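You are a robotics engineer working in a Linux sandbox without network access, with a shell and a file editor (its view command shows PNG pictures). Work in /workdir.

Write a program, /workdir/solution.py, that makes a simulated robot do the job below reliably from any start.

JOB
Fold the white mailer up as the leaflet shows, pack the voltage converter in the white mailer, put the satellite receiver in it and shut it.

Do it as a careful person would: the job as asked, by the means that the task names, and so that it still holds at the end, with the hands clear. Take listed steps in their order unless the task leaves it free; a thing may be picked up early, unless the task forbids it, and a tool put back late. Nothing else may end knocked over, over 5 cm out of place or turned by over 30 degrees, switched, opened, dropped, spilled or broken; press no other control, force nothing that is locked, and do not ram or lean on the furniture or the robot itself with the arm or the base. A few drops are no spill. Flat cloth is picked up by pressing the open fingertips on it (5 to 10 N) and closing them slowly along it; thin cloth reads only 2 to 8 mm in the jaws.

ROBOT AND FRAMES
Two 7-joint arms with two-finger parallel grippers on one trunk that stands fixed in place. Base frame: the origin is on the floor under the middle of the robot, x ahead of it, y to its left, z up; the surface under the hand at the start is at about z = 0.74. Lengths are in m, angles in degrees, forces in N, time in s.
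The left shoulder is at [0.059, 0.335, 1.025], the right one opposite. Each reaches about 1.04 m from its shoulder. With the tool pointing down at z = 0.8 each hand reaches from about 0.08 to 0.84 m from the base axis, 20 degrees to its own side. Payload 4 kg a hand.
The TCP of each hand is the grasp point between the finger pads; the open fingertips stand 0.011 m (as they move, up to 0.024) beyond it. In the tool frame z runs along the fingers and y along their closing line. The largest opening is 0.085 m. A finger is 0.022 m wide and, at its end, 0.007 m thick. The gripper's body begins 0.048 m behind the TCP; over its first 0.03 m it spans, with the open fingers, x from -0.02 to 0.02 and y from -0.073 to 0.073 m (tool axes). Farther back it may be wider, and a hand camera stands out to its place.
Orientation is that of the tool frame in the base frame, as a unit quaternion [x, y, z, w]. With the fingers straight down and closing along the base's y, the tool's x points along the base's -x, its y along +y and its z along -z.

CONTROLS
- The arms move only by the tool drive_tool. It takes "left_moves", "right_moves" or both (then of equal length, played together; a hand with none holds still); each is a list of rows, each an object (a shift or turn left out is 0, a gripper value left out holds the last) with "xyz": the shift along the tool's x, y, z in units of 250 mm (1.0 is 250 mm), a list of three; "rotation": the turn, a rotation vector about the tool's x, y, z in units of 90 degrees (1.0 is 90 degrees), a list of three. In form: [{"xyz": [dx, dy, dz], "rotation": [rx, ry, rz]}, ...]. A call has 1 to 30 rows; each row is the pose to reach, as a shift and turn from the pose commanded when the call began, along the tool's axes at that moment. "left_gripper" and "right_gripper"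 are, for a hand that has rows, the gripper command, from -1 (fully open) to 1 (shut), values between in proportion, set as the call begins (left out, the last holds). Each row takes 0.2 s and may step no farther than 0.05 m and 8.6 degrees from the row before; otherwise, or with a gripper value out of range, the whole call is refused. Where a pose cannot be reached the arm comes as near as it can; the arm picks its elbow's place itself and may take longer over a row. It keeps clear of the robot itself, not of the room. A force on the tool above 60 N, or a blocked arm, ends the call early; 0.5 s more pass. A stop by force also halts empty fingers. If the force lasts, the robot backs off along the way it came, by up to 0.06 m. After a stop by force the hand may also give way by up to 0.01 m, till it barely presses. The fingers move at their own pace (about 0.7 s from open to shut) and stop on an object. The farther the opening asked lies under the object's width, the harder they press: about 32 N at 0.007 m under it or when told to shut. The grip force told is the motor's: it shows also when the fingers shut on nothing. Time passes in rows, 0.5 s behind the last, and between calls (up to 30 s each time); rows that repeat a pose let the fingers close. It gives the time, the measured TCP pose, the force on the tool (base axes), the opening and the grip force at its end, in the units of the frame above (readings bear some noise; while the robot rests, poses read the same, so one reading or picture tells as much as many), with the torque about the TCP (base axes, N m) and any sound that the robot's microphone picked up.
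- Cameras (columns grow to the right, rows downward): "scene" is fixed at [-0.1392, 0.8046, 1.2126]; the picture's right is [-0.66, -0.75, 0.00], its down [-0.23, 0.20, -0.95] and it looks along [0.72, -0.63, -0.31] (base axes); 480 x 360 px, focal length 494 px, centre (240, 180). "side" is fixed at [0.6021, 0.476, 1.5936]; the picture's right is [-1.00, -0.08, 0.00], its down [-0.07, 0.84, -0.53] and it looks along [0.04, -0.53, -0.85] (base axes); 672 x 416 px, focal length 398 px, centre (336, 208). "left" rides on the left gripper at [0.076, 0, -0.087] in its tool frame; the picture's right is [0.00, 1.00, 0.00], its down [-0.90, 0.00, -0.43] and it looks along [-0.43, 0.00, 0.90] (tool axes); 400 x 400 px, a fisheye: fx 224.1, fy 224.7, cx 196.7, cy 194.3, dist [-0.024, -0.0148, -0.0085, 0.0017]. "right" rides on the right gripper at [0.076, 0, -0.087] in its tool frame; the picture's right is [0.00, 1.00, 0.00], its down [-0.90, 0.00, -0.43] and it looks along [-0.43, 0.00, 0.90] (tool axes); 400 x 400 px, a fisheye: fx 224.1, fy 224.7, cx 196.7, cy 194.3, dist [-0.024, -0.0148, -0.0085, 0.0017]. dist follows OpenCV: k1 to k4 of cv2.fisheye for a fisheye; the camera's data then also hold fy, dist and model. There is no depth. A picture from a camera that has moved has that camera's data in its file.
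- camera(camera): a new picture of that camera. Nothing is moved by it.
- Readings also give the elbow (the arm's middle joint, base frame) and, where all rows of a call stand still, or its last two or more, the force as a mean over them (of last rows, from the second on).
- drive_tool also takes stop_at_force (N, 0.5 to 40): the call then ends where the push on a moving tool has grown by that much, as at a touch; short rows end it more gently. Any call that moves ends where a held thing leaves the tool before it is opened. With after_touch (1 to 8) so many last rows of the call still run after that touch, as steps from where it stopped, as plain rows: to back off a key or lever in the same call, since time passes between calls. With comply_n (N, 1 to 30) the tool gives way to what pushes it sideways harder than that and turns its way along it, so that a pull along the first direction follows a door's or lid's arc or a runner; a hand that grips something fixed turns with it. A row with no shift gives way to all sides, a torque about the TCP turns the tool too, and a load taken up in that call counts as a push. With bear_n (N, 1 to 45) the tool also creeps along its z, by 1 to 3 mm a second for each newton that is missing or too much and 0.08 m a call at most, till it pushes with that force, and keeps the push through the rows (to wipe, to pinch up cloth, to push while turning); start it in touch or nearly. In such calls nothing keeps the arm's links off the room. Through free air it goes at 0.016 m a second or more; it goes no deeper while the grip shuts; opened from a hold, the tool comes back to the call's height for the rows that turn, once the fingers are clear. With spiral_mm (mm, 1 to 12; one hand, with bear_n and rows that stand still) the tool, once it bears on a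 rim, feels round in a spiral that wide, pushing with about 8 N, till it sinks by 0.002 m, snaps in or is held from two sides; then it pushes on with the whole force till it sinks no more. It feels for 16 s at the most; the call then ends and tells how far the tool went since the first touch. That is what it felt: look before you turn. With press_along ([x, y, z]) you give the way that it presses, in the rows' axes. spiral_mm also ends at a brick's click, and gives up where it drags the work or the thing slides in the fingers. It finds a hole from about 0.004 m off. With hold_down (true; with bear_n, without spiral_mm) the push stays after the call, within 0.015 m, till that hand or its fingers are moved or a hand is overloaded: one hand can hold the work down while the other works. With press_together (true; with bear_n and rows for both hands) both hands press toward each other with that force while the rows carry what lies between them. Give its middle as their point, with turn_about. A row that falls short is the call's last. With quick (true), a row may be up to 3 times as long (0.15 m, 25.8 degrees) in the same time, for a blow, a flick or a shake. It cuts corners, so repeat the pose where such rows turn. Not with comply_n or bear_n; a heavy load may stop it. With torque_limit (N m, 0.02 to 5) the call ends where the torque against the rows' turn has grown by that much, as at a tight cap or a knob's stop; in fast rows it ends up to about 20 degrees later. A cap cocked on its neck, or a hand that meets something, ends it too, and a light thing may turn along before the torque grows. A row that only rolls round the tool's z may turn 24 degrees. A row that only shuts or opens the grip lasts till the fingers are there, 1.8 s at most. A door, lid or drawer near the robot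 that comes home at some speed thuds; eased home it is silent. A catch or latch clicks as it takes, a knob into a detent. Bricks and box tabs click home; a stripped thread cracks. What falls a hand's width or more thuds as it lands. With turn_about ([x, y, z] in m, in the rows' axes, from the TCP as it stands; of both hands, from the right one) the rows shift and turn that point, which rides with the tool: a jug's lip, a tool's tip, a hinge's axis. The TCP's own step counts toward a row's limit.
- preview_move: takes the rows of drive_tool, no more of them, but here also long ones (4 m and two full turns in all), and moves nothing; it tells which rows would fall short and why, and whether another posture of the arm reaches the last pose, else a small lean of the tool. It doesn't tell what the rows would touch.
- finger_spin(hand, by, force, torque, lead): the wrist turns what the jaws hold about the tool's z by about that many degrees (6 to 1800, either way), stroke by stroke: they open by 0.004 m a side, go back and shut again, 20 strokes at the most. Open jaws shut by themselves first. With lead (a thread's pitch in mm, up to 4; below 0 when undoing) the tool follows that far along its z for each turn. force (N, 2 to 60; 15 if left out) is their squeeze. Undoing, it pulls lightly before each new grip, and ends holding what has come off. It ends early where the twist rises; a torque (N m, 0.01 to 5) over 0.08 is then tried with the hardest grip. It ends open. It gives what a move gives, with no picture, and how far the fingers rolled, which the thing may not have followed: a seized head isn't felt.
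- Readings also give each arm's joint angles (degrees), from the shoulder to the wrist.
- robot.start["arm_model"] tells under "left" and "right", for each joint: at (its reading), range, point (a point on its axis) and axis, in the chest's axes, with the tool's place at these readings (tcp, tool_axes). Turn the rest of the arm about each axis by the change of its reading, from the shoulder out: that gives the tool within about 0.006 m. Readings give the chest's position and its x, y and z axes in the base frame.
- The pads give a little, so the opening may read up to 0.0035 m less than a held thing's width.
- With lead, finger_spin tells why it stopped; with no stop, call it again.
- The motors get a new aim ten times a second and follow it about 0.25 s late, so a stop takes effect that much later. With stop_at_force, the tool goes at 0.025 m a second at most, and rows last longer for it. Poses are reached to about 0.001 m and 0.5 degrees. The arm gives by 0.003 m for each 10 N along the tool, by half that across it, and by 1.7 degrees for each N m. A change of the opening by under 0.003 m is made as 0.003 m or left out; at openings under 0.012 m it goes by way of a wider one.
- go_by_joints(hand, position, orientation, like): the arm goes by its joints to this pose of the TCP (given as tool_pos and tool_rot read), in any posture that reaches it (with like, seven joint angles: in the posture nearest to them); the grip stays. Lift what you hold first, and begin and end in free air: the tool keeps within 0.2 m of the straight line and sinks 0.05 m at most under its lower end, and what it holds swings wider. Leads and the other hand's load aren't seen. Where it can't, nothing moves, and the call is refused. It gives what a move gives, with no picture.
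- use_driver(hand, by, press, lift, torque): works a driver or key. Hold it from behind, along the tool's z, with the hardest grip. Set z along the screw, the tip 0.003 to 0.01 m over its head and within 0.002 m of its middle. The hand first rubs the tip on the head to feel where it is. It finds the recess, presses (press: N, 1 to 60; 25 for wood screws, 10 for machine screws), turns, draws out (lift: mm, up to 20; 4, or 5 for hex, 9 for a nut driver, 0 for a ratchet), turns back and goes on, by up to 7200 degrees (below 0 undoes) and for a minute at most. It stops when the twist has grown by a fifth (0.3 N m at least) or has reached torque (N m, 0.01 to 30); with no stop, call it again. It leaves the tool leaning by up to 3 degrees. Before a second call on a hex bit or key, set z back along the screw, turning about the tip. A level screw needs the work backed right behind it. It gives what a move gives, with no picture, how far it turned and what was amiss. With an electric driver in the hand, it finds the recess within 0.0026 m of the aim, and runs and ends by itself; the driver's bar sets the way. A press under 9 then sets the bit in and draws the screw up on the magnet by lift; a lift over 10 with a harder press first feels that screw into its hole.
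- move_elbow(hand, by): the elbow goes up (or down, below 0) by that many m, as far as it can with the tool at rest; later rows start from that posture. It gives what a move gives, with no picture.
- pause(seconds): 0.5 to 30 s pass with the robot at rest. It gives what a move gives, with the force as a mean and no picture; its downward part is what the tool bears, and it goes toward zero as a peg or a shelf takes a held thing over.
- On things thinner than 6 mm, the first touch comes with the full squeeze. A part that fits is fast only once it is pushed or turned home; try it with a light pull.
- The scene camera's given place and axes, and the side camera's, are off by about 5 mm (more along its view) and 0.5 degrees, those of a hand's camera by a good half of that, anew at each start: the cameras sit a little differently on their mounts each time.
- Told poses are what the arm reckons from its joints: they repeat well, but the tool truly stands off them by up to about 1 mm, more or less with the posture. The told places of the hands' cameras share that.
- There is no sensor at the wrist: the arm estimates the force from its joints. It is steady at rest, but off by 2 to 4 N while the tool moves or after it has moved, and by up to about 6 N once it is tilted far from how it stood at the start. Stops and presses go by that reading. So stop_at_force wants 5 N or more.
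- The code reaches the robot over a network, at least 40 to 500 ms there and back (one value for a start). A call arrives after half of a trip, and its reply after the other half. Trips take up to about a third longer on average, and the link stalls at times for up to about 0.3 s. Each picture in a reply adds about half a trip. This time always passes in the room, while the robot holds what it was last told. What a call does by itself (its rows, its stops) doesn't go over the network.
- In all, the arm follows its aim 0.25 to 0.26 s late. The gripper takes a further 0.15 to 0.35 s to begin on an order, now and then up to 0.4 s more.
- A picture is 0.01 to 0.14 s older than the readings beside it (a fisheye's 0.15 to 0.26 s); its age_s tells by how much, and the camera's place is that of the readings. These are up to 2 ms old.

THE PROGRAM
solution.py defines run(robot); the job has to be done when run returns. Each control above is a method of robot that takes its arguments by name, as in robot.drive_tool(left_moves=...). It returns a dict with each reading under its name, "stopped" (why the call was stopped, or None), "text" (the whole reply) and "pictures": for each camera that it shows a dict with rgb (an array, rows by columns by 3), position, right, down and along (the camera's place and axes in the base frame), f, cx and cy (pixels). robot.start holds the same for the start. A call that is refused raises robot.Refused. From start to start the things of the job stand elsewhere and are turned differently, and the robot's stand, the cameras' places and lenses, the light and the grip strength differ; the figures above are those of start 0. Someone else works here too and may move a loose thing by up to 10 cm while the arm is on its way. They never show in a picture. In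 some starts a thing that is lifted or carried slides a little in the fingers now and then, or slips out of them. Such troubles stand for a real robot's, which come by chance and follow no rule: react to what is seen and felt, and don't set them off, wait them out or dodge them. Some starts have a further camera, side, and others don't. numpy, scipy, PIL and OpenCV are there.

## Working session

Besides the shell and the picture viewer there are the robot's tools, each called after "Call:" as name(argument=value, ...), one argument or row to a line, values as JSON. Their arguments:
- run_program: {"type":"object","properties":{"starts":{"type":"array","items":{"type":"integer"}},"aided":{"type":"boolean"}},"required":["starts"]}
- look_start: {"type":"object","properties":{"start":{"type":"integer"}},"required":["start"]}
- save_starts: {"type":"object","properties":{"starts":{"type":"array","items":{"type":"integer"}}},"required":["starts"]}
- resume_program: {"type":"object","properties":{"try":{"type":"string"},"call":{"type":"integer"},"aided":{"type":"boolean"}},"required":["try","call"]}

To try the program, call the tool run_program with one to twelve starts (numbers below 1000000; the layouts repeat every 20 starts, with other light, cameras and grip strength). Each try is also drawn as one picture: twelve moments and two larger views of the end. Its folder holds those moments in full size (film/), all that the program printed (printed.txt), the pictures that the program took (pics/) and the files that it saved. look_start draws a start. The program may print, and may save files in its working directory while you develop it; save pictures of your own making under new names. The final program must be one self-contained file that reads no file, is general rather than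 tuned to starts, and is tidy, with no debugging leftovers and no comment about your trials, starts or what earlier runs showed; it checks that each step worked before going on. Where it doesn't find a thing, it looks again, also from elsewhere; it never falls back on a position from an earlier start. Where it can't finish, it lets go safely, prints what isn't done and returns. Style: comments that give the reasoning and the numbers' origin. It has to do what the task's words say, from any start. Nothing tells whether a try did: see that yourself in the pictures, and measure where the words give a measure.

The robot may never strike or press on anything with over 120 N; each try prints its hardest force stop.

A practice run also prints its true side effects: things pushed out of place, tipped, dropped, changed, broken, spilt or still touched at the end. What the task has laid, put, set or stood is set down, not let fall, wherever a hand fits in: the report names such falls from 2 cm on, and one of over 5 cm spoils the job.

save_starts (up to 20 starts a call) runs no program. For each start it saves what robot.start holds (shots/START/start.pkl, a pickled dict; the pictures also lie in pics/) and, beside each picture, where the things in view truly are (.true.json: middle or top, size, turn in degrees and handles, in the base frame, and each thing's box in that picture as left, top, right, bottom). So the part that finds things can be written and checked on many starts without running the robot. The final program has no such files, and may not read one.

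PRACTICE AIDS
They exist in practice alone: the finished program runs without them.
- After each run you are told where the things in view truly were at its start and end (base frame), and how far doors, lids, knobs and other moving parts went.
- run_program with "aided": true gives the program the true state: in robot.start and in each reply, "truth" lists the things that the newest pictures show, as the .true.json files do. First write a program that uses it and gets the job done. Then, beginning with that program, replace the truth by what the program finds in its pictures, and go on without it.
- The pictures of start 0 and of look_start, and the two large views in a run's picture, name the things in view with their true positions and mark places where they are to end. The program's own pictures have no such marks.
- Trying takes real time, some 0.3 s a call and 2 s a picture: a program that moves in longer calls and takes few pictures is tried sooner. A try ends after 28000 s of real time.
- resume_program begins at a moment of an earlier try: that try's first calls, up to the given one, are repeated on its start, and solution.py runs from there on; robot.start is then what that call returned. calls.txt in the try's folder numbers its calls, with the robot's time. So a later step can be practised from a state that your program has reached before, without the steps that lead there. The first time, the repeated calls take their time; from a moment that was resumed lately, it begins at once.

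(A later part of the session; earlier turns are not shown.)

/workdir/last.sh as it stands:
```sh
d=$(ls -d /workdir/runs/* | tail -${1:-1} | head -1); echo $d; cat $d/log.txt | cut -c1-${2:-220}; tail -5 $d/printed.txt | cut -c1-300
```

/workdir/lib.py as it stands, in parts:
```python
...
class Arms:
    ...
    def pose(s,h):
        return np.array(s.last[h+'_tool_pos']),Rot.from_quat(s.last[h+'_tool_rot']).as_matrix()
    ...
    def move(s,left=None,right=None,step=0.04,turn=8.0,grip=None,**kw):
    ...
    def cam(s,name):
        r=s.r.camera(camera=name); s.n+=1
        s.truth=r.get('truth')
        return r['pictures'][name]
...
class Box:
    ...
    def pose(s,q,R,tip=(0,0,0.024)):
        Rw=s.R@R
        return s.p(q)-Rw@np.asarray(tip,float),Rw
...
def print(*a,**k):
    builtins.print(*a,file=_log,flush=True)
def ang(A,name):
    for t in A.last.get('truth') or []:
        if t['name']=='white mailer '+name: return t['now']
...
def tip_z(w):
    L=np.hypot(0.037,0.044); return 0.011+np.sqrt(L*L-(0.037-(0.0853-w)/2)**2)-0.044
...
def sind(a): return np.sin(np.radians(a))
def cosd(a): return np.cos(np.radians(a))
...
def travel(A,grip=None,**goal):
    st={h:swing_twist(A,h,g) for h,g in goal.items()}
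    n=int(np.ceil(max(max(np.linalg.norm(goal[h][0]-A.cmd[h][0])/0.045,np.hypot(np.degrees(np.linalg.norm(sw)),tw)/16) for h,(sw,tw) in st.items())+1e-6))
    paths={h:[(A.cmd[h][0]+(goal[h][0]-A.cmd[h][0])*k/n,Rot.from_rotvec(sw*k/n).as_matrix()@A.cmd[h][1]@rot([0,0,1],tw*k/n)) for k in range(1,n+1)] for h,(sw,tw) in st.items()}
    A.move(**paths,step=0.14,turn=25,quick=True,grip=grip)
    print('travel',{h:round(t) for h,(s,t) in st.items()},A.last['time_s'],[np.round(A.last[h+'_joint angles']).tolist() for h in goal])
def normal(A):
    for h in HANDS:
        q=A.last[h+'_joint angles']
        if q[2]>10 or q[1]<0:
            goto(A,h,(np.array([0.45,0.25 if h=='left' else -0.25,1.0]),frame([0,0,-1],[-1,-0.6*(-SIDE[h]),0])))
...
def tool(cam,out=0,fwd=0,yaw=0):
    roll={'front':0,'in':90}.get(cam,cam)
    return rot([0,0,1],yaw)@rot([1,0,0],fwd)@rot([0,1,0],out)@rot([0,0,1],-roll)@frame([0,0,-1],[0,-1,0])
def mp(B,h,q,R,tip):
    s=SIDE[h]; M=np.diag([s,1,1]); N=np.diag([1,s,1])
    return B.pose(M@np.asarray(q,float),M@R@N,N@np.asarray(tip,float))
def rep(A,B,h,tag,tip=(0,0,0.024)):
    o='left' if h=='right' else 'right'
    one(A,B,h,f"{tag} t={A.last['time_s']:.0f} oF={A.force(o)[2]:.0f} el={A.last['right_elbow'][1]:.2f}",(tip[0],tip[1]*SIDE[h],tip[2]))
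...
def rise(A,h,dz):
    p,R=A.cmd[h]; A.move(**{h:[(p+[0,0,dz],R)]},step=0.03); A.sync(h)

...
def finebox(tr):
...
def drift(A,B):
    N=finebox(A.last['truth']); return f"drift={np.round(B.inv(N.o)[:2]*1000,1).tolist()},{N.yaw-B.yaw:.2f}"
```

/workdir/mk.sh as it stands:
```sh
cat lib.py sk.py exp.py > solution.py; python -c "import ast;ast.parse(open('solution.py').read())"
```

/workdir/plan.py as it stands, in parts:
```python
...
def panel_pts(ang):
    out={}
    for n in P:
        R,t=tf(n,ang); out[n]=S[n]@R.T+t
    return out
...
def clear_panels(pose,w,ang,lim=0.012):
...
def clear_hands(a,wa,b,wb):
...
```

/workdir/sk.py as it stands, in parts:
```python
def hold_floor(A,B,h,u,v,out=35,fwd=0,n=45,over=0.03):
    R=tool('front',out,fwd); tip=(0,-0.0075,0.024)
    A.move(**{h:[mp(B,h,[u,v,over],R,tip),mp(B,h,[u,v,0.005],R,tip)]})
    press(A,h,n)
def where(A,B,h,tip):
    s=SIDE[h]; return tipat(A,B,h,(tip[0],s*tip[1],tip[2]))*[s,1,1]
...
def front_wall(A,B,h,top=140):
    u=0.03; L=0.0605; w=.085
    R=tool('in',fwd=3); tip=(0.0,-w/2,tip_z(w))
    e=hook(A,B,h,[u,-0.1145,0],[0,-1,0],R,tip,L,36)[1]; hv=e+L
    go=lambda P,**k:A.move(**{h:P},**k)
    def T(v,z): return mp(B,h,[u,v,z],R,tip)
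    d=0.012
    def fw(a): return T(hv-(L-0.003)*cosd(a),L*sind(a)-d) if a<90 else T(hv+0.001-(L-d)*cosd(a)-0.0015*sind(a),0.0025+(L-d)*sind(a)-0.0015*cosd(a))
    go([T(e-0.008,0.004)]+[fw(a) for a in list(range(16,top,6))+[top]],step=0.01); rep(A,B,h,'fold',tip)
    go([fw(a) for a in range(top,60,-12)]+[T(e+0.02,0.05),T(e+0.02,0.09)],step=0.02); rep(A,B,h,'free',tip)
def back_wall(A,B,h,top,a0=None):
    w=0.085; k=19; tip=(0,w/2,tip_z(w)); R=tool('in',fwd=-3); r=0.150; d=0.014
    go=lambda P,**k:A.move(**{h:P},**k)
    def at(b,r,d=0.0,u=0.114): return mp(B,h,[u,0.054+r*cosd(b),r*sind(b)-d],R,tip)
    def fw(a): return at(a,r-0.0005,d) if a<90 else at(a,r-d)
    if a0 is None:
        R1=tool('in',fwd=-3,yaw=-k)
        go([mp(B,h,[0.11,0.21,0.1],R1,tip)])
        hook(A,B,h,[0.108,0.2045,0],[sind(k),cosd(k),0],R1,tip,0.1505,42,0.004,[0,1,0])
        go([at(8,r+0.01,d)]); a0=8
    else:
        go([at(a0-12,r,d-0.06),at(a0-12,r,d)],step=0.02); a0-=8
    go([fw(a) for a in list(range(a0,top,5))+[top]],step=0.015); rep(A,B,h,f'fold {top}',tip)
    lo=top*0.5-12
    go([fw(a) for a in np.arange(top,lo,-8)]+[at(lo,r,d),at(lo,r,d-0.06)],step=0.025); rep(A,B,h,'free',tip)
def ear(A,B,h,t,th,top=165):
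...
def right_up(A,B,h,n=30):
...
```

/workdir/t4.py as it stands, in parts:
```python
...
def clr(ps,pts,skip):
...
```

```bash
cd /workdir && cat > exp.py <<'E'
def run(robot):
    A=Arms(robot); B=finebox(robot.start['truth']); normal(A); h='right'
    travel(A,right=mp(B,'right',[0.03,-0.12,0.08],tool('in',fwd=3),(0,-0.0425,0.011)),left=mp(B,'left',[0.04,0.03,0.08],tool('front',35),(0,0,0.024)),grip={'left':0})
    hold_floor(A,B,'left',0.025,0.03)
    L=0.0605; w=.085; n=np.array([0,-1.,0]); Z=np.array([0,0,1.]); E=np.array([0.03,-0.1145,0])
    R=tool('in',fwd=3); tip=(0.0,-w/2,tip_z(w))
    go=lambda P,**k:A.move(**{h:[mp(B,h,q,R,tip) for q in P]},**k)
    z=-0.0012*Z
    G=([1,2,3,4,5,6,7,8,9],[10,11,12,14],[16,18,20,22],[24,26,28,30,32,34])
    for push,groups in ((0.0045,([1,2,3,4,5,6,7,8],)),(0.0045,G),(0.007,G)):
        print('push',push)
        if push>0.006: go([E+0.02*n+0.05*Z,E-0.012*n+0.05*Z,E-0.012*n+0.02*Z,E-0.008*n+0.002*Z,E-0.012*n+0.03*Z,E+0.02*n+0.03*Z],step=0.015); rep(A,B,h,'flat',tip)
        go([E+0.007*n+0.008*Z,E+0.006*n+0.003*Z,E+0.006*n+z,E+0.006*n+z]+[E-x*n+z for x in (-0.004,-0.002,0,0.002,push)]+[E-push*n]); rep(A,B,h,'push',tip)
        E0=E-push*n; r=L-push*0.7
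        def arc(b): return E0-n*r*(1-cosd(b))+Z*r*sind(b)
        for g in groups:
            go([arc(np.degrees(np.arcsin(x/1000/r))) for x in g]); a=ang(A,'front wall') or 0
            q=where(A,B,h,tip); d=q-[0,-0.054,0.0015]
            rep(A,B,h,f'{g[-1]} panel r={(-d[1]*cosd(a)+d[2]*sind(a))*1000:.1f} n={(d[1]*sind(a)+d[2]*cosd(a))*1000:.1f}',tip)
        b=np.degrees(np.arcsin(g[-1]/1000/r))
        go([arc(b*.7),arc(b*.5),arc(b*.5)+0.004*n,arc(b*.5)+0.015*n],step=0.01); rep(A,B,h,'off',tip)
E
./mk.sh
```

```text
(no output)
```

Call:
run_program(
  starts=[4],
  aided=true,
)

```text
start 4: the program ran to its end; ended at 41 s after 19 calls; force stops 0; side effects: pm box is still touched; picture: runs/029_start4/film.png
truly, at the start (base frame, m): white mailer middle [0.368, 0.089, 0.741], turned -97.0 degrees; voltage converter middle [0.596, -0.269, 0.761], turned 116.0 degrees; white mailer inside top [0.372, 0.088, 0.743], turned -97.0 degrees; satellite receiver middle [0.512, -0.311, 0.761], turned 116.0 degrees; small work board middle [0.554, -0.29, 0.746], turned 116.0 degrees; white mailer back wall middle [0.452, 0.078, 0.741], turned to -0.0 degrees (shut 90.0, open 0.0); white mailer lid middle [0.534, 0.068, 0.741], turned to -0.0 degrees (shut 90.0, open 0.0); white mailer left back ear middle [0.464, 0.192, 0.741], turned to 0.0 degrees (shut 90.0, open 0.0); white mailer right back ear middle [0.437, -0.034, 0.741], turned to 0.0 degrees (shut 90.0, open 0.0); white mailer left lid wing middle [0.547, 0.172, 0.741], turned to 0.0 degrees (shut 90.0, open 0.0); white mailer right lid wing middle [0.522, -0.035, 0.741], turned to 0.0 degrees (shut 90.0, open 0.0); white mailer left outer wall middle [0.383, 0.212, 0.741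], turned to -0.0 degrees (shut 90.0, open 0.0); white mailer right outer wall middle [0.353, -0.034, 0.741], turned to -0.0 degrees (shut 90.0, open 0.0); white mailer tuck flap middle [0.613, 0.059, 0.741], turned to -0.0 degrees (shut 90.0, open 0.0); white mailer front wall middle [0.285, 0.099, 0.741], turned to 0.0 degrees (shut 90.0, open 0.0); white mailer left wall top middle [0.387, 0.246, 0.741], turned to 0.0 degrees (shut 90.0, open 0.0)
truly, at the end (base frame, m): white mailer middle [0.369, 0.088, 0.741], turned -97.0 degrees; voltage converter middle [0.596, -0.269, 0.761], turned 116.0 degrees; white mailer inside top [0.373, 0.088, 0.743], turned -97.0 degrees; satellite receiver middle [0.512, -0.311, 0.761], turned 116.0 degrees; white mailer front wall middle [0.286, 0.098, 0.748], turned to 13.0 degrees (shut 90.0, open 0.0); white mailer back wall middle [0.453, 0.078, 0.742], turned to 0.0 degrees (shut 90.0, open 0.0); white mailer right front ear middle [0.274, -0.015, 0.748], turned to 0.0 degrees (shut 90.0, open 0.0); white mailer left outer wall middle [0.384, 0.211, 0.742], turned to 0.0 degrees (shut 90.0, open 0.0); white mailer left back ear middle [0.465, 0.191, 0.742], turned to 0.0 degrees (shut 90.0, open 0.0); white mailer right outer wall middle [0.355, -0.035, 0.742], turned to 0.0 degrees (shut 90.0, open 0.0); white mailer left wall top middle [0.387, 0.245, 0.742], turned to -0.0 degrees (shut 90.0, open 0.0); white mailer left front ear middle [0.301, 0.21, 0.748], turned to 0.0 degrees (shut 90.0, open 0.0); white mailer lid middle [0.536, 0.069, 0.742], turned to -0.0 degrees (shut 90.0, open 0.0); white mailer right wall top middle [0.351, -0.069, 0.742], turned to -0.0 degrees (shut 90.0, open 0.0); white mailer right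 back ear middle [0.439, -0.034, 0.742], turned to 0.0 degrees (shut 90.0, open 0.0); white mailer left lid wing middle [0.548, 0.173, 0.742], turned to 0.0 degrees (shut 90.0, open 0.0)
truly, parts that move: white mailer back wall turns from 90 (shut) to 0 (open) degrees: -0 at the start, -0 to -0 on the way, 0 at the end; white mailer lid turns from 90 (shut) to 0 (open) degrees: -0 at the start, -0 to -0 on the way, -0 at the end; white mailer left back ear turns from 90 (shut) to 0 (open) degrees: 0 at the start, 0 to 0 on the way, 0 at the end; white mailer right back ear turns from 90 (shut) to 0 (open) degrees: 0 at the start, 0 to 0 on the way, 0 at the end; white mailer left lid wing turns from 90 (shut) to 0 (open) degrees: 0 at the start, 0 to 0 on the way, 0 at the end; white mailer right lid wing turns from 90 (shut) to 0 (open) degrees: 0 at the start, 0 to 0 on the way, 0 at the end; white mailer left outer wall turns from 90 (shut) to 0 (open) degrees: -0 at the start, -0 to -0 on the way, 0 at the end; white mailer right outer wall turns from 90 (shut) to 0 (open) degrees: -0 at the start, -0 to -0 on the way, 0 at the end
```

```bash
cd /workdir && ./last.sh | sed 's/M\[.*tilt/T/; s/el=[-0-9.]*//'
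```

```text
/workdir/runs/029_start4
travel {'right': 97, 'left': 7} 3.0 [[81.0, 36.0, 28.0, 103.0, -19.0, 44.0, 39.0], [-34.0, 47.0, -54.0, 120.0, 3.0, 26.0, 175.0]]
push 0.0045
[4] push t=9 oF=47  tip=[29.9, -114.2, 0.1] F=[-1.2, -6.7, 1.3] T0
[5] 8 panel r=59.9 n=-1.6 t=12 oF=47  tip=[30.0, -113.6, 7.2] F=[-0.7, -5.9, -1.1] T0 FW=7.0
[6] off t=13 oF=47  tip=[30.1, -125.1, 3.9] F=[-0.5, 0.1, 1.4] T0 FW=1.0
push 0.0045
[7] push t=16 oF=47  tip=[30.2, -114.0, -0.2] F=[-0.3, -8.1, 2.5] T0 FW=1.0
[8] 9 panel r=59.6 n=-2.3 t=18 oF=47  tip=[30.0, -113.3, 7.9] F=[-1.2, -7.1, -1.9] T0 FW=8.3
[9] 14 panel r=59.6 n=-1.5 t=20 oF=47  tip=[30.6, -112.6, 12.5] F=[-1.4, -7.5, -2.9] T0 FW=12.0
[10] 22 panel r=51.7 n=20.1 t=21 oF=47  tip=[30.1, -105.6, 21.8] F=[-2.8, 0.4, -0.4] T0
[11] 34 panel r=45.0 n=32.1 t=23 oF=47  tip=[30.1, -98.8, 33.8] F=[-1.3, -1.9, -1.6] T0
[12] off t=26 oF=47  tip=[30.0, -121.9, 17.1] F=[0.1, 0.0, 0.3] T0
push 0.007
[13] flat t=29 oF=44  tip=[30.1, -134.1, 29.8] F=[-1.3, -0.2, -0.3] T0
[14] push t=32 oF=44  tip=[30.0, -113.8, -0.2] F=[-0.0, -10.6, 3.1] T0
[15] 9 panel r=59.1 n=-1.6 t=34 oF=44  tip=[30.6, -112.8, 7.3] F=[-0.0, -9.9, -1.8] T0 FW=7.2
[16] 14 panel r=58.6 n=-1.3 t=36 oF=44  tip=[30.7, -111.7, 11.7] F=[1.4, -11.4, -1.5] T0 FW=11.3
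[17] 22 panel r=58.1 n=-0.8 t=37 oF=44  tip=[30.9, -109.0, 20.2] F=[0.3, -11.0, -2.1] T0 FW=19.6
[18] 34 panel r=57.8 n=0.0 t=39 oF=44  tip=[30.6, -102.3, 33.2] F=[2.3, -12.4, 1.7] T0 FW=33.3
[19] off t=41 oF=44  tip=[30.5, -118.5, 17.1] F=[-0.3, 0.7, 1.4] T0 FW=13.0
```

```bash
cd /workdir && sed -i 's/R,tip,L,36)\[1\]/R,tip,L,32,0.007)[1]/; s/0.1505,42,0.004,/0.1505,42,0.0045,/; s/T(hv-(L-0.003)\*cosd(a),L\*sind(a)-d)/T(hv-(L-0.0035)*cosd(a),L*sind(a)-d)/; s/list(range(16,top,6))/list(range(14,top,6))/' sk.py && sed -i 's/for x in (-0.004,-0.002,0,0.002,push)\]/for x in list(np.arange(-0.004,push,0.002))+[push]]/' sk.py && cat > exp.py <<'E'
def run(robot):
    A=Arms(robot); B=finebox(robot.start['truth']); normal(A)
    travel(A,right=mp(B,'right',[0.03,-0.12,0.08],tool('in',fwd=3),(0,-0.0425,0.011)),left=mp(B,'left',[0.04,0.03,0.08],tool('front',35),(0,0,0.024)),grip={'left':0})
    hold_floor(A,B,'left',0.025,0.03)
    front_wall(A,B,'right')
    rise(A,'left',0.03)
    hold_floor(A,B,'left',0.02,-0.025)
    back_wall(A,B,'right',100)
    rise(A,'left',0.03)
    hold_floor(A,B,'left',0.19,-0.01,out=20)
    back_wall(A,B,'right',146,48)
    print(drift(A,B))
    ear(A,B,'right',1,66); ear(A,B,'right',-1,68)
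    print(drift(A,B))
    right_up(A,B,'right')
    print(drift(A,B))
    A.cam('scene')
E
./mk.sh
```

```text
(no output)
```

Call:
run_program(
  starts=[4],
  aided=true,
)

```text
start 4: the program ran to its end; ended at 107 s after 43 calls; force stops 0; side effects: pm box left inner is still touched; pm box right front ear is still touched; picture: runs/030_start4/film.png
truly, at the start (base frame, m): white mailer middle [0.368, 0.089, 0.741], turned -97.0 degrees; voltage converter middle [0.596, -0.269, 0.761], turned 116.0 degrees; white mailer inside top [0.372, 0.088, 0.743], turned -97.0 degrees; satellite receiver middle [0.512, -0.311, 0.761], turned 116.0 degrees; small work board middle [0.554, -0.29, 0.746], turned 116.0 degrees; white mailer back wall middle [0.452, 0.078, 0.741], turned to -0.0 degrees (shut 90.0, open 0.0); white mailer lid middle [0.534, 0.068, 0.741], turned to -0.0 degrees (shut 90.0, open 0.0); white mailer left back ear middle [0.464, 0.192, 0.741], turned to 0.0 degrees (shut 90.0, open 0.0); white mailer right back ear middle [0.437, -0.034, 0.741], turned to 0.0 degrees (shut 90.0, open 0.0); white mailer left lid wing middle [0.547, 0.172, 0.741], turned to 0.0 degrees (shut 90.0, open 0.0); white mailer right lid wing middle [0.522, -0.035, 0.741], turned to 0.0 degrees (shut 90.0, open 0.0); white mailer left outer wall middle [0.383, 0.212, 0.741], turned to -0.0 degrees (shut 90.0, open 0.0); white mailer right outer wall middle [0.353, -0.034, 0.741], turned to -0.0 degrees (shut 90.0, open 0.0); white mailer tuck flap middle [0.613, 0.059, 0.741], turned to -0.0 degrees (shut 90.0, open 0.0); white mailer front wall middle [0.285, 0.099, 0.741], turned to 0.0 degrees (shut 90.0, open 0.0); white mailer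 left wall top middle [0.387, 0.246, 0.741], turned to 0.0 degrees (shut 90.0, open 0.0)
truly, at the end (base frame, m): white mailer middle [0.373, 0.089, 0.741], turned -96.0 degrees; voltage converter middle [0.596, -0.269, 0.761], turned 116.0 degrees; white mailer inside top [0.377, 0.088, 0.743], turned -96.0 degrees; satellite receiver middle [0.512, -0.311, 0.761], turned 116.0 degrees; white mailer left inner wall middle [0.391, 0.279, 0.741], turned to 0.5 degrees (shut 90.0, open 0.0); white mailer right front ear middle [0.335, 0.0, 0.769], turned to 83.4 degrees (shut 90.0, open 0.0); white mailer left wall top middle [0.388, 0.246, 0.741], turned to -0.5 degrees (shut 90.0, open 0.0); white mailer right back ear middle [0.407, -0.01, 0.777], turned to 77.6 degrees (shut 90.0, open 0.0); white mailer right outer wall middle [0.361, -0.035, 0.741], turned to 0.0 degrees (shut 90.0, open 0.0); white mailer left outer wall middle [0.385, 0.212, 0.742], turned to -0.0 degrees (shut 90.0, open 0.0); white mailer right wall top middle [0.357, -0.068, 0.742], turned to -0.0 degrees (shut 90.0, open 0.0); white mailer left front ear middle [0.331, 0.207, 0.771], turned to -1.0 degrees (shut 90.0, open 0.0); white mailer right lid wing middle [0.445, -0.016, 0.853], turned to 47.1 degrees (shut 90.0, open 0.0); white mailer front wall middle [0.32, 0.094, 0.772], turned to 92.6 degrees (shut 90.0, open 0.0); white mailer left back ear middle [0.449, 0.196, 0.768], turned to 0.0 degrees (shut 90.0, open 0.0); white mailer right inner wall middle [0.354, -0.101, 0.742], turned to -0.0 degrees (shut 90.0, open 0.0)
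truly, parts that move: white mailer back wall turns from 90 (shut) to 0 (open) degrees: -0 at the start, -0 to 95.5 on the way, 72 at the end; white mailer lid turns from 90 (shut) to 0 (open) degrees: -0 at the start, -0.4 to 13.8 on the way, 1.1 at the end; white mailer left back ear turns from 90 (shut) to 0 (open) degrees: 0 at the start, -2.7 to 0 on the way, 0 at the end; white mailer right back ear turns from 90 (shut) to 0 (open) degrees: 0 at the start, -1.1 to 153.5 on the way, 77.6 at the end; white mailer left lid wing turns from 90 (shut) to 0 (open) degrees: 0 at the start, 0 to 0 on the way, 0 at the end; white mailer right lid wing turns from 90 (shut) to 0 (open) degrees: 0 at the start, 0 to 95.6 on the way, 47.1 at the end; white mailer left outer wall turns from 90 (shut) to 0 (open) degrees: -0 at the start, -0 to 2.5 on the way, -0 at the end; white mailer right outer wall turns from 90 (shut) to 0 (open) degrees: -0 at the start, -0 to -0 on the way, 0 at the end
```

```bash
cd /workdir && ./last.sh | sed 's/M\[.*tilt/T/'
```

```text
/workdir/runs/030_start4
travel {'right': 97, 'left': 7} 2.8 [[81.0, 36.0, 28.0, 103.0, -20.0, 44.0, 39.0], [-34.0, 47.0, -54.0, 120.0, 4.0, 26.0, 175.0]]
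[4] push lag=6.7 d=-7.0 t=10 oF=47 el=-0.04 tip=[30.3, -114.2, -0.2] F=[-0.6, -11.8, 0.8] T0
[5] rise lag=6.7 t=15 oF=44 el=-0.06 tip=[31.1, -105.4, 28.9] F=[1.5, -10.4, 0.2] T0 FW=28.5
[7] fold t=22 oF=44 el=-0.06 tip=[29.6, -17.6, 36.7] F=[0.6, -3.0, 4.6] T0 FW=134.8 LFE=-0.8 RFE=-0.8
[8] free t=25 oF=44 el=-0.09 tip=[29.9, -93.9, 90.1] F=[0.2, -1.3, -1.8] T0 FW=68.6 RFE=-1.0 LFE=-1.0
[13] push lag=5.1 d=-4.5 t=34 oF=44 el=-0.09 tip=[108.4, 205.0, 0.8] F=[0.1, 7.9, 0.9] T0 FW=68.6 LFE=-1.0 RFE=-1.0
[15] rise lag=2.7 t=44 oF=44 el=-0.11 tip=[108.7, 165.6, 99.8] F=[0.6, 4.4, 2.1] T0 RLW=6.4 FW=68.6 LFE=-1.0 L=13.2 BW=32.0 RFE=-1.0
[18] fold 100 t=52 oF=45 el=-0.16 tip=[114.7, 30.3, 134.4] F=[-1.4, 1.4, 0.9] T0 FW=68.6 RLW=6.1 BW=95.5 LFE=-1.0 L=8.2 RFE=-1.0
[19] free t=55 oF=44 el=-0.14 tip=[113.5, 172.4, 138.1] F=[-0.6, -1.7, -0.1] T0 FW=68.6 RLW=1.4 LFE=-1.0 BW=41.5 L=0.9 RFE=-1.0
[24] fold 146 t=67 oF=43 el=-0.14 tip=[114.0, -57.8, 76.0] F=[0.7, 2.4, 3.0] T0 RLW=9.1 RFE=-1.0 LBE=-2.7 LFE=-1.0 L=13.8 FW=68.6
[25] free t=71 oF=43 el=-0.15 tip=[114.4, 126.9, 177.7] F=[-0.4, -0.8, 2.1] T0 RLW=1.5 LFE=-1.0 LBE=-1.1 L=1.2 RBE=-1.1 BW=67.1 FW=68.6
drift=[0.3, 0.8],0.33
travel {'right': -92} 72.8 [[-16.0, 36.0, -48.0, 128.0, 20.0, 6.0, 135.0]]
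[27] behind t=75 oF=44 el=-0.36 tip=[130.2, 84.5, 18.3] F=[0.8, -1.8, 2.9] T0 RBE=4.7 RLW=1.5 LFE=-1.0 LBE=-1.1 BW=66.3 RFE=-1.0
[28] 90 t=78 oF=43 el=-0.32 tip=[101.7, 32.3, 39.0] F=[8.3, -0.8, 4.4] T3 RBE=82.6 LOW=2.5 RLW=2.0 LFE=-1.0 RFE=-1.0 LBE=-1.1 BW=78.4
[29] top t=80 oF=45 el=-0.24 tip=[58.3, 44.3, 32.2] F=[1.5, -1.4, 1.7] T2 RBE=153.5 LOW=2.3 BW=56.7 RLW=95.6 LFE=-1.0 L=1.8 RFE=-1.0
[30] free t=83 oF=45 el=-0.38 tip=[119.7, 41.8, 93.0] F=[-0.9, -1.0, 1.0] T0 RLW=47.2 RBE=77.8 LFE=-1.0 RFE=-1.0 L=1.1
travel {'right': -3} 84.5 [[47.0, 24.0, -18.0, 126.0, 28.0, 31.0, 85.0]]
[32] behind t=87 oF=45 el=-0.16 tip=[129.7, -82.9, 20.6] F=[1.0, -1.5, 0.6] T0 RFE=-1.0 LFE=-1.0 FW=68.5 RBE=77.8
[33] 90 t=90 oF=45 el=-0.17 tip=[99.8, -29.7, 37.5] F=[2.3, -2.9, 1.7] T2 RFE=99.3 LOW=2.2 RBE=77.8 LFE=-1.0 FW=83.2 RLW=47.2
[34] top t=92 oF=45 el=-0.14 tip=[58.5, -41.5, 32.5] F=[0.4, -0.3, 0.7] T0 RFE=163.9 FW=58.6 LFE=-1.0 RBE=77.8 BW=60.6
[35] free t=95 oF=45 el=-0.22 tip=[119.8, -40.7, 93.0] F=[-2.5, -0.1, -2.0] T0 RFE=83.8 LFE=-1.0 RBE=77.8 RLW=47.2 FW=57.5
drift=[-0.7, 4.5],1.37
travel {'right': 90} 96.8 [[47.0, 32.0, -2.0, 104.0, 1.0, 44.0, 34.0]]
[37] touch t=98 oF=45 el=-0.16 tip=[90.5, 0.7, 62.2] F=[1.9, -1.4, 9.5] T0 RFE=84.9 RBE=77.9 LFE=-1.0 RLW=47.2 FW=60.1
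[38] w=0.0592 t=100 oF=45 el=-0.16 tip=[90.5, 0.1, 60.4] F=[-0.6, -0.5, 5.8] T0 RFE=84.5 RBE=77.6 RLW=47.2 LFE=-1.0 FW=69.4 BW=68.0
[39] w=0.046 t=102 oF=45 el=-0.16 tip=[90.6, 1.2, 57.6] F=[-0.0, -0.5, 5.3] T0 RFE=84.3 RBE=77.5 RLW=47.2 LFE=-1.0 FW=76.5 BW=72.0
[40] w=0.0304 t=103 oF=45 el=-0.16 tip=[91.0, 0.9, 53.7] F=[0.5, -1.0, 4.5] T0 RFE=83.2 RBE=77.6 LFE=-1.0 RLW=47.1 FW=84.6
[41] w=0.0173 t=105 oF=45 el=-0.16 tip=[90.6, 0.7, 47.2] F=[0.3, -0.9, 6.1] T0 RFE=83.2 RBE=77.6 LFE=-1.0 RLW=47.1 FW=92.6
[42] held t=107 oF=45 el=-0.15 tip=[88.7, 2.4, 31.9] F=[1.8, -0.9, 29.1] T0 RFE=83.4 RBE=77.6 LFE=-1.0 RLW=47.1 FW=92.6
drift=[-0.7, 4.5],1.37
```

```bash
cd /workdir && cat > t5.py <<'E'
from t4 import *
th=66
steps=((-1,0,66,66),(0,25,66,72),(30,45,70,78),(60,65,74,80),(90,90,72,76),(130,130,60,60),(170,170,56,57))
PT=[{k:v for k,v in panel_pts({'B':ta,'F':66,'L':3,'rB':ee}).items() if k[0]!='l'} for e,ee,tn,ta in steps]
for out in (25,35):
  for f in (6,12,18):
    row=[]
    for (e,ee,tn,ta),pts in zip(steps,PT):
        o=np.interp(e,[30,130],[out,15]); a0=np.interp(e,[0,60],[0.041,0.038]); r0=np.interp(e,[0,60],[0.028,0.022])
        ff=np.interp(e,[90,150],[f,4])
        R=tool(o,ff)
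        if e<0:
            p,R=ear(1,tn,0,R,0.062,0.054); p=p-0.008*np.array([0,-sind(tn),cosd(tn)]); d,w=clr((p,R),pts,'')
        else: d,w=clr(ear(1,tn,e,R,a0,r0),pts,'rB')
        row.append(f'{d*1000:5.1f} {w:11s}')
    print(out,f'{f:3d}',*row)
# holder between folded right ears, against the left hand folding its ears
for u,out in ((0.04,10),(0.035,15),(0.03,12)):
    R=tool(out,0); Hh=pose([u,0,0.003],R,(0,-0.0075,0.024))
    print(u,out,[clear_panels(Hh,0,{'B':a,'F':a,'rB':85,'rF':85},0.01) for a in (57,80)])
    M=np.diag([-1,1,1.]); 
    for t,e,R in ((1,170,tool(15,4)),(-1,170,tool(0,9)),(-1,170,tool(12,9))):
        p,R=ear(t,56,e,R,0.038,0.022); print('   ',t,clear_hands(Hh,0,(M@p,M@R@np.diag([1,-1,1.])),0),end='')
    print()
E
python t5.py
```

```text
25   6   4.7 rW:coup+     -4.6 rW:base      -0.5 rW:base      14.8 rW:base      15.5 rB:spring+   22.6 rB:spring+    4.7 B:pad-     
25  12   7.6 rW:fol+       1.4 rW:base       9.8 rW:base      19.4 rB:spring+   17.9 rB:spring+   23.4 rB:spring+    4.7 B:pad-     
25  18   9.0 rW:fol+       5.8 rB:spring+   14.5 rB:spring+   18.4 rB:spring+   19.7 rB:fol+      24.2 rB:spring+    4.7 B:pad-     
35   6  13.3 rB:pad+       0.8 rW:coup+     11.3 rW:coup+     15.6 rW:base      16.8 rW:mount     22.6 rB:spring+    4.7 B:pad-     
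35  12  12.6 rB:pad+       7.7 rW:coup+     15.8 rW:fol+      20.9 rO:pad-      19.2 rB:spring+   23.4 rB:spring+    4.7 B:pad-     
35  18  12.0 rB:pad+       8.5 rB:spring+   16.8 rO:pad-      19.9 rO:pad-      21.0 rB:fol+      24.2 rB:spring+    4.7 B:pad-     
0.04 10 ['floor:pad-=-0.1', 'floor:pad-=-0.1 rF:coup-=8.4 rB:coup-=8.4']
    1 27(coup+,coup-)    -1 22(base,coup-)    -1 34(base,coup-)
0.035 15 ['floor:pad-=-0.2', 'floor:pad-=-0.2 rF:coup-=5.1 rB:coup-=5.1']
    1 27(coup+,coup-)    -1 24(base,coup-)    -1 37(base,coup-)
0.03 12 ['floor:pad-=0.1', 'floor:pad-=0.1']
    1 22(base,coup-)    -1 17(base,base)    -1 30(base,coup-)
```

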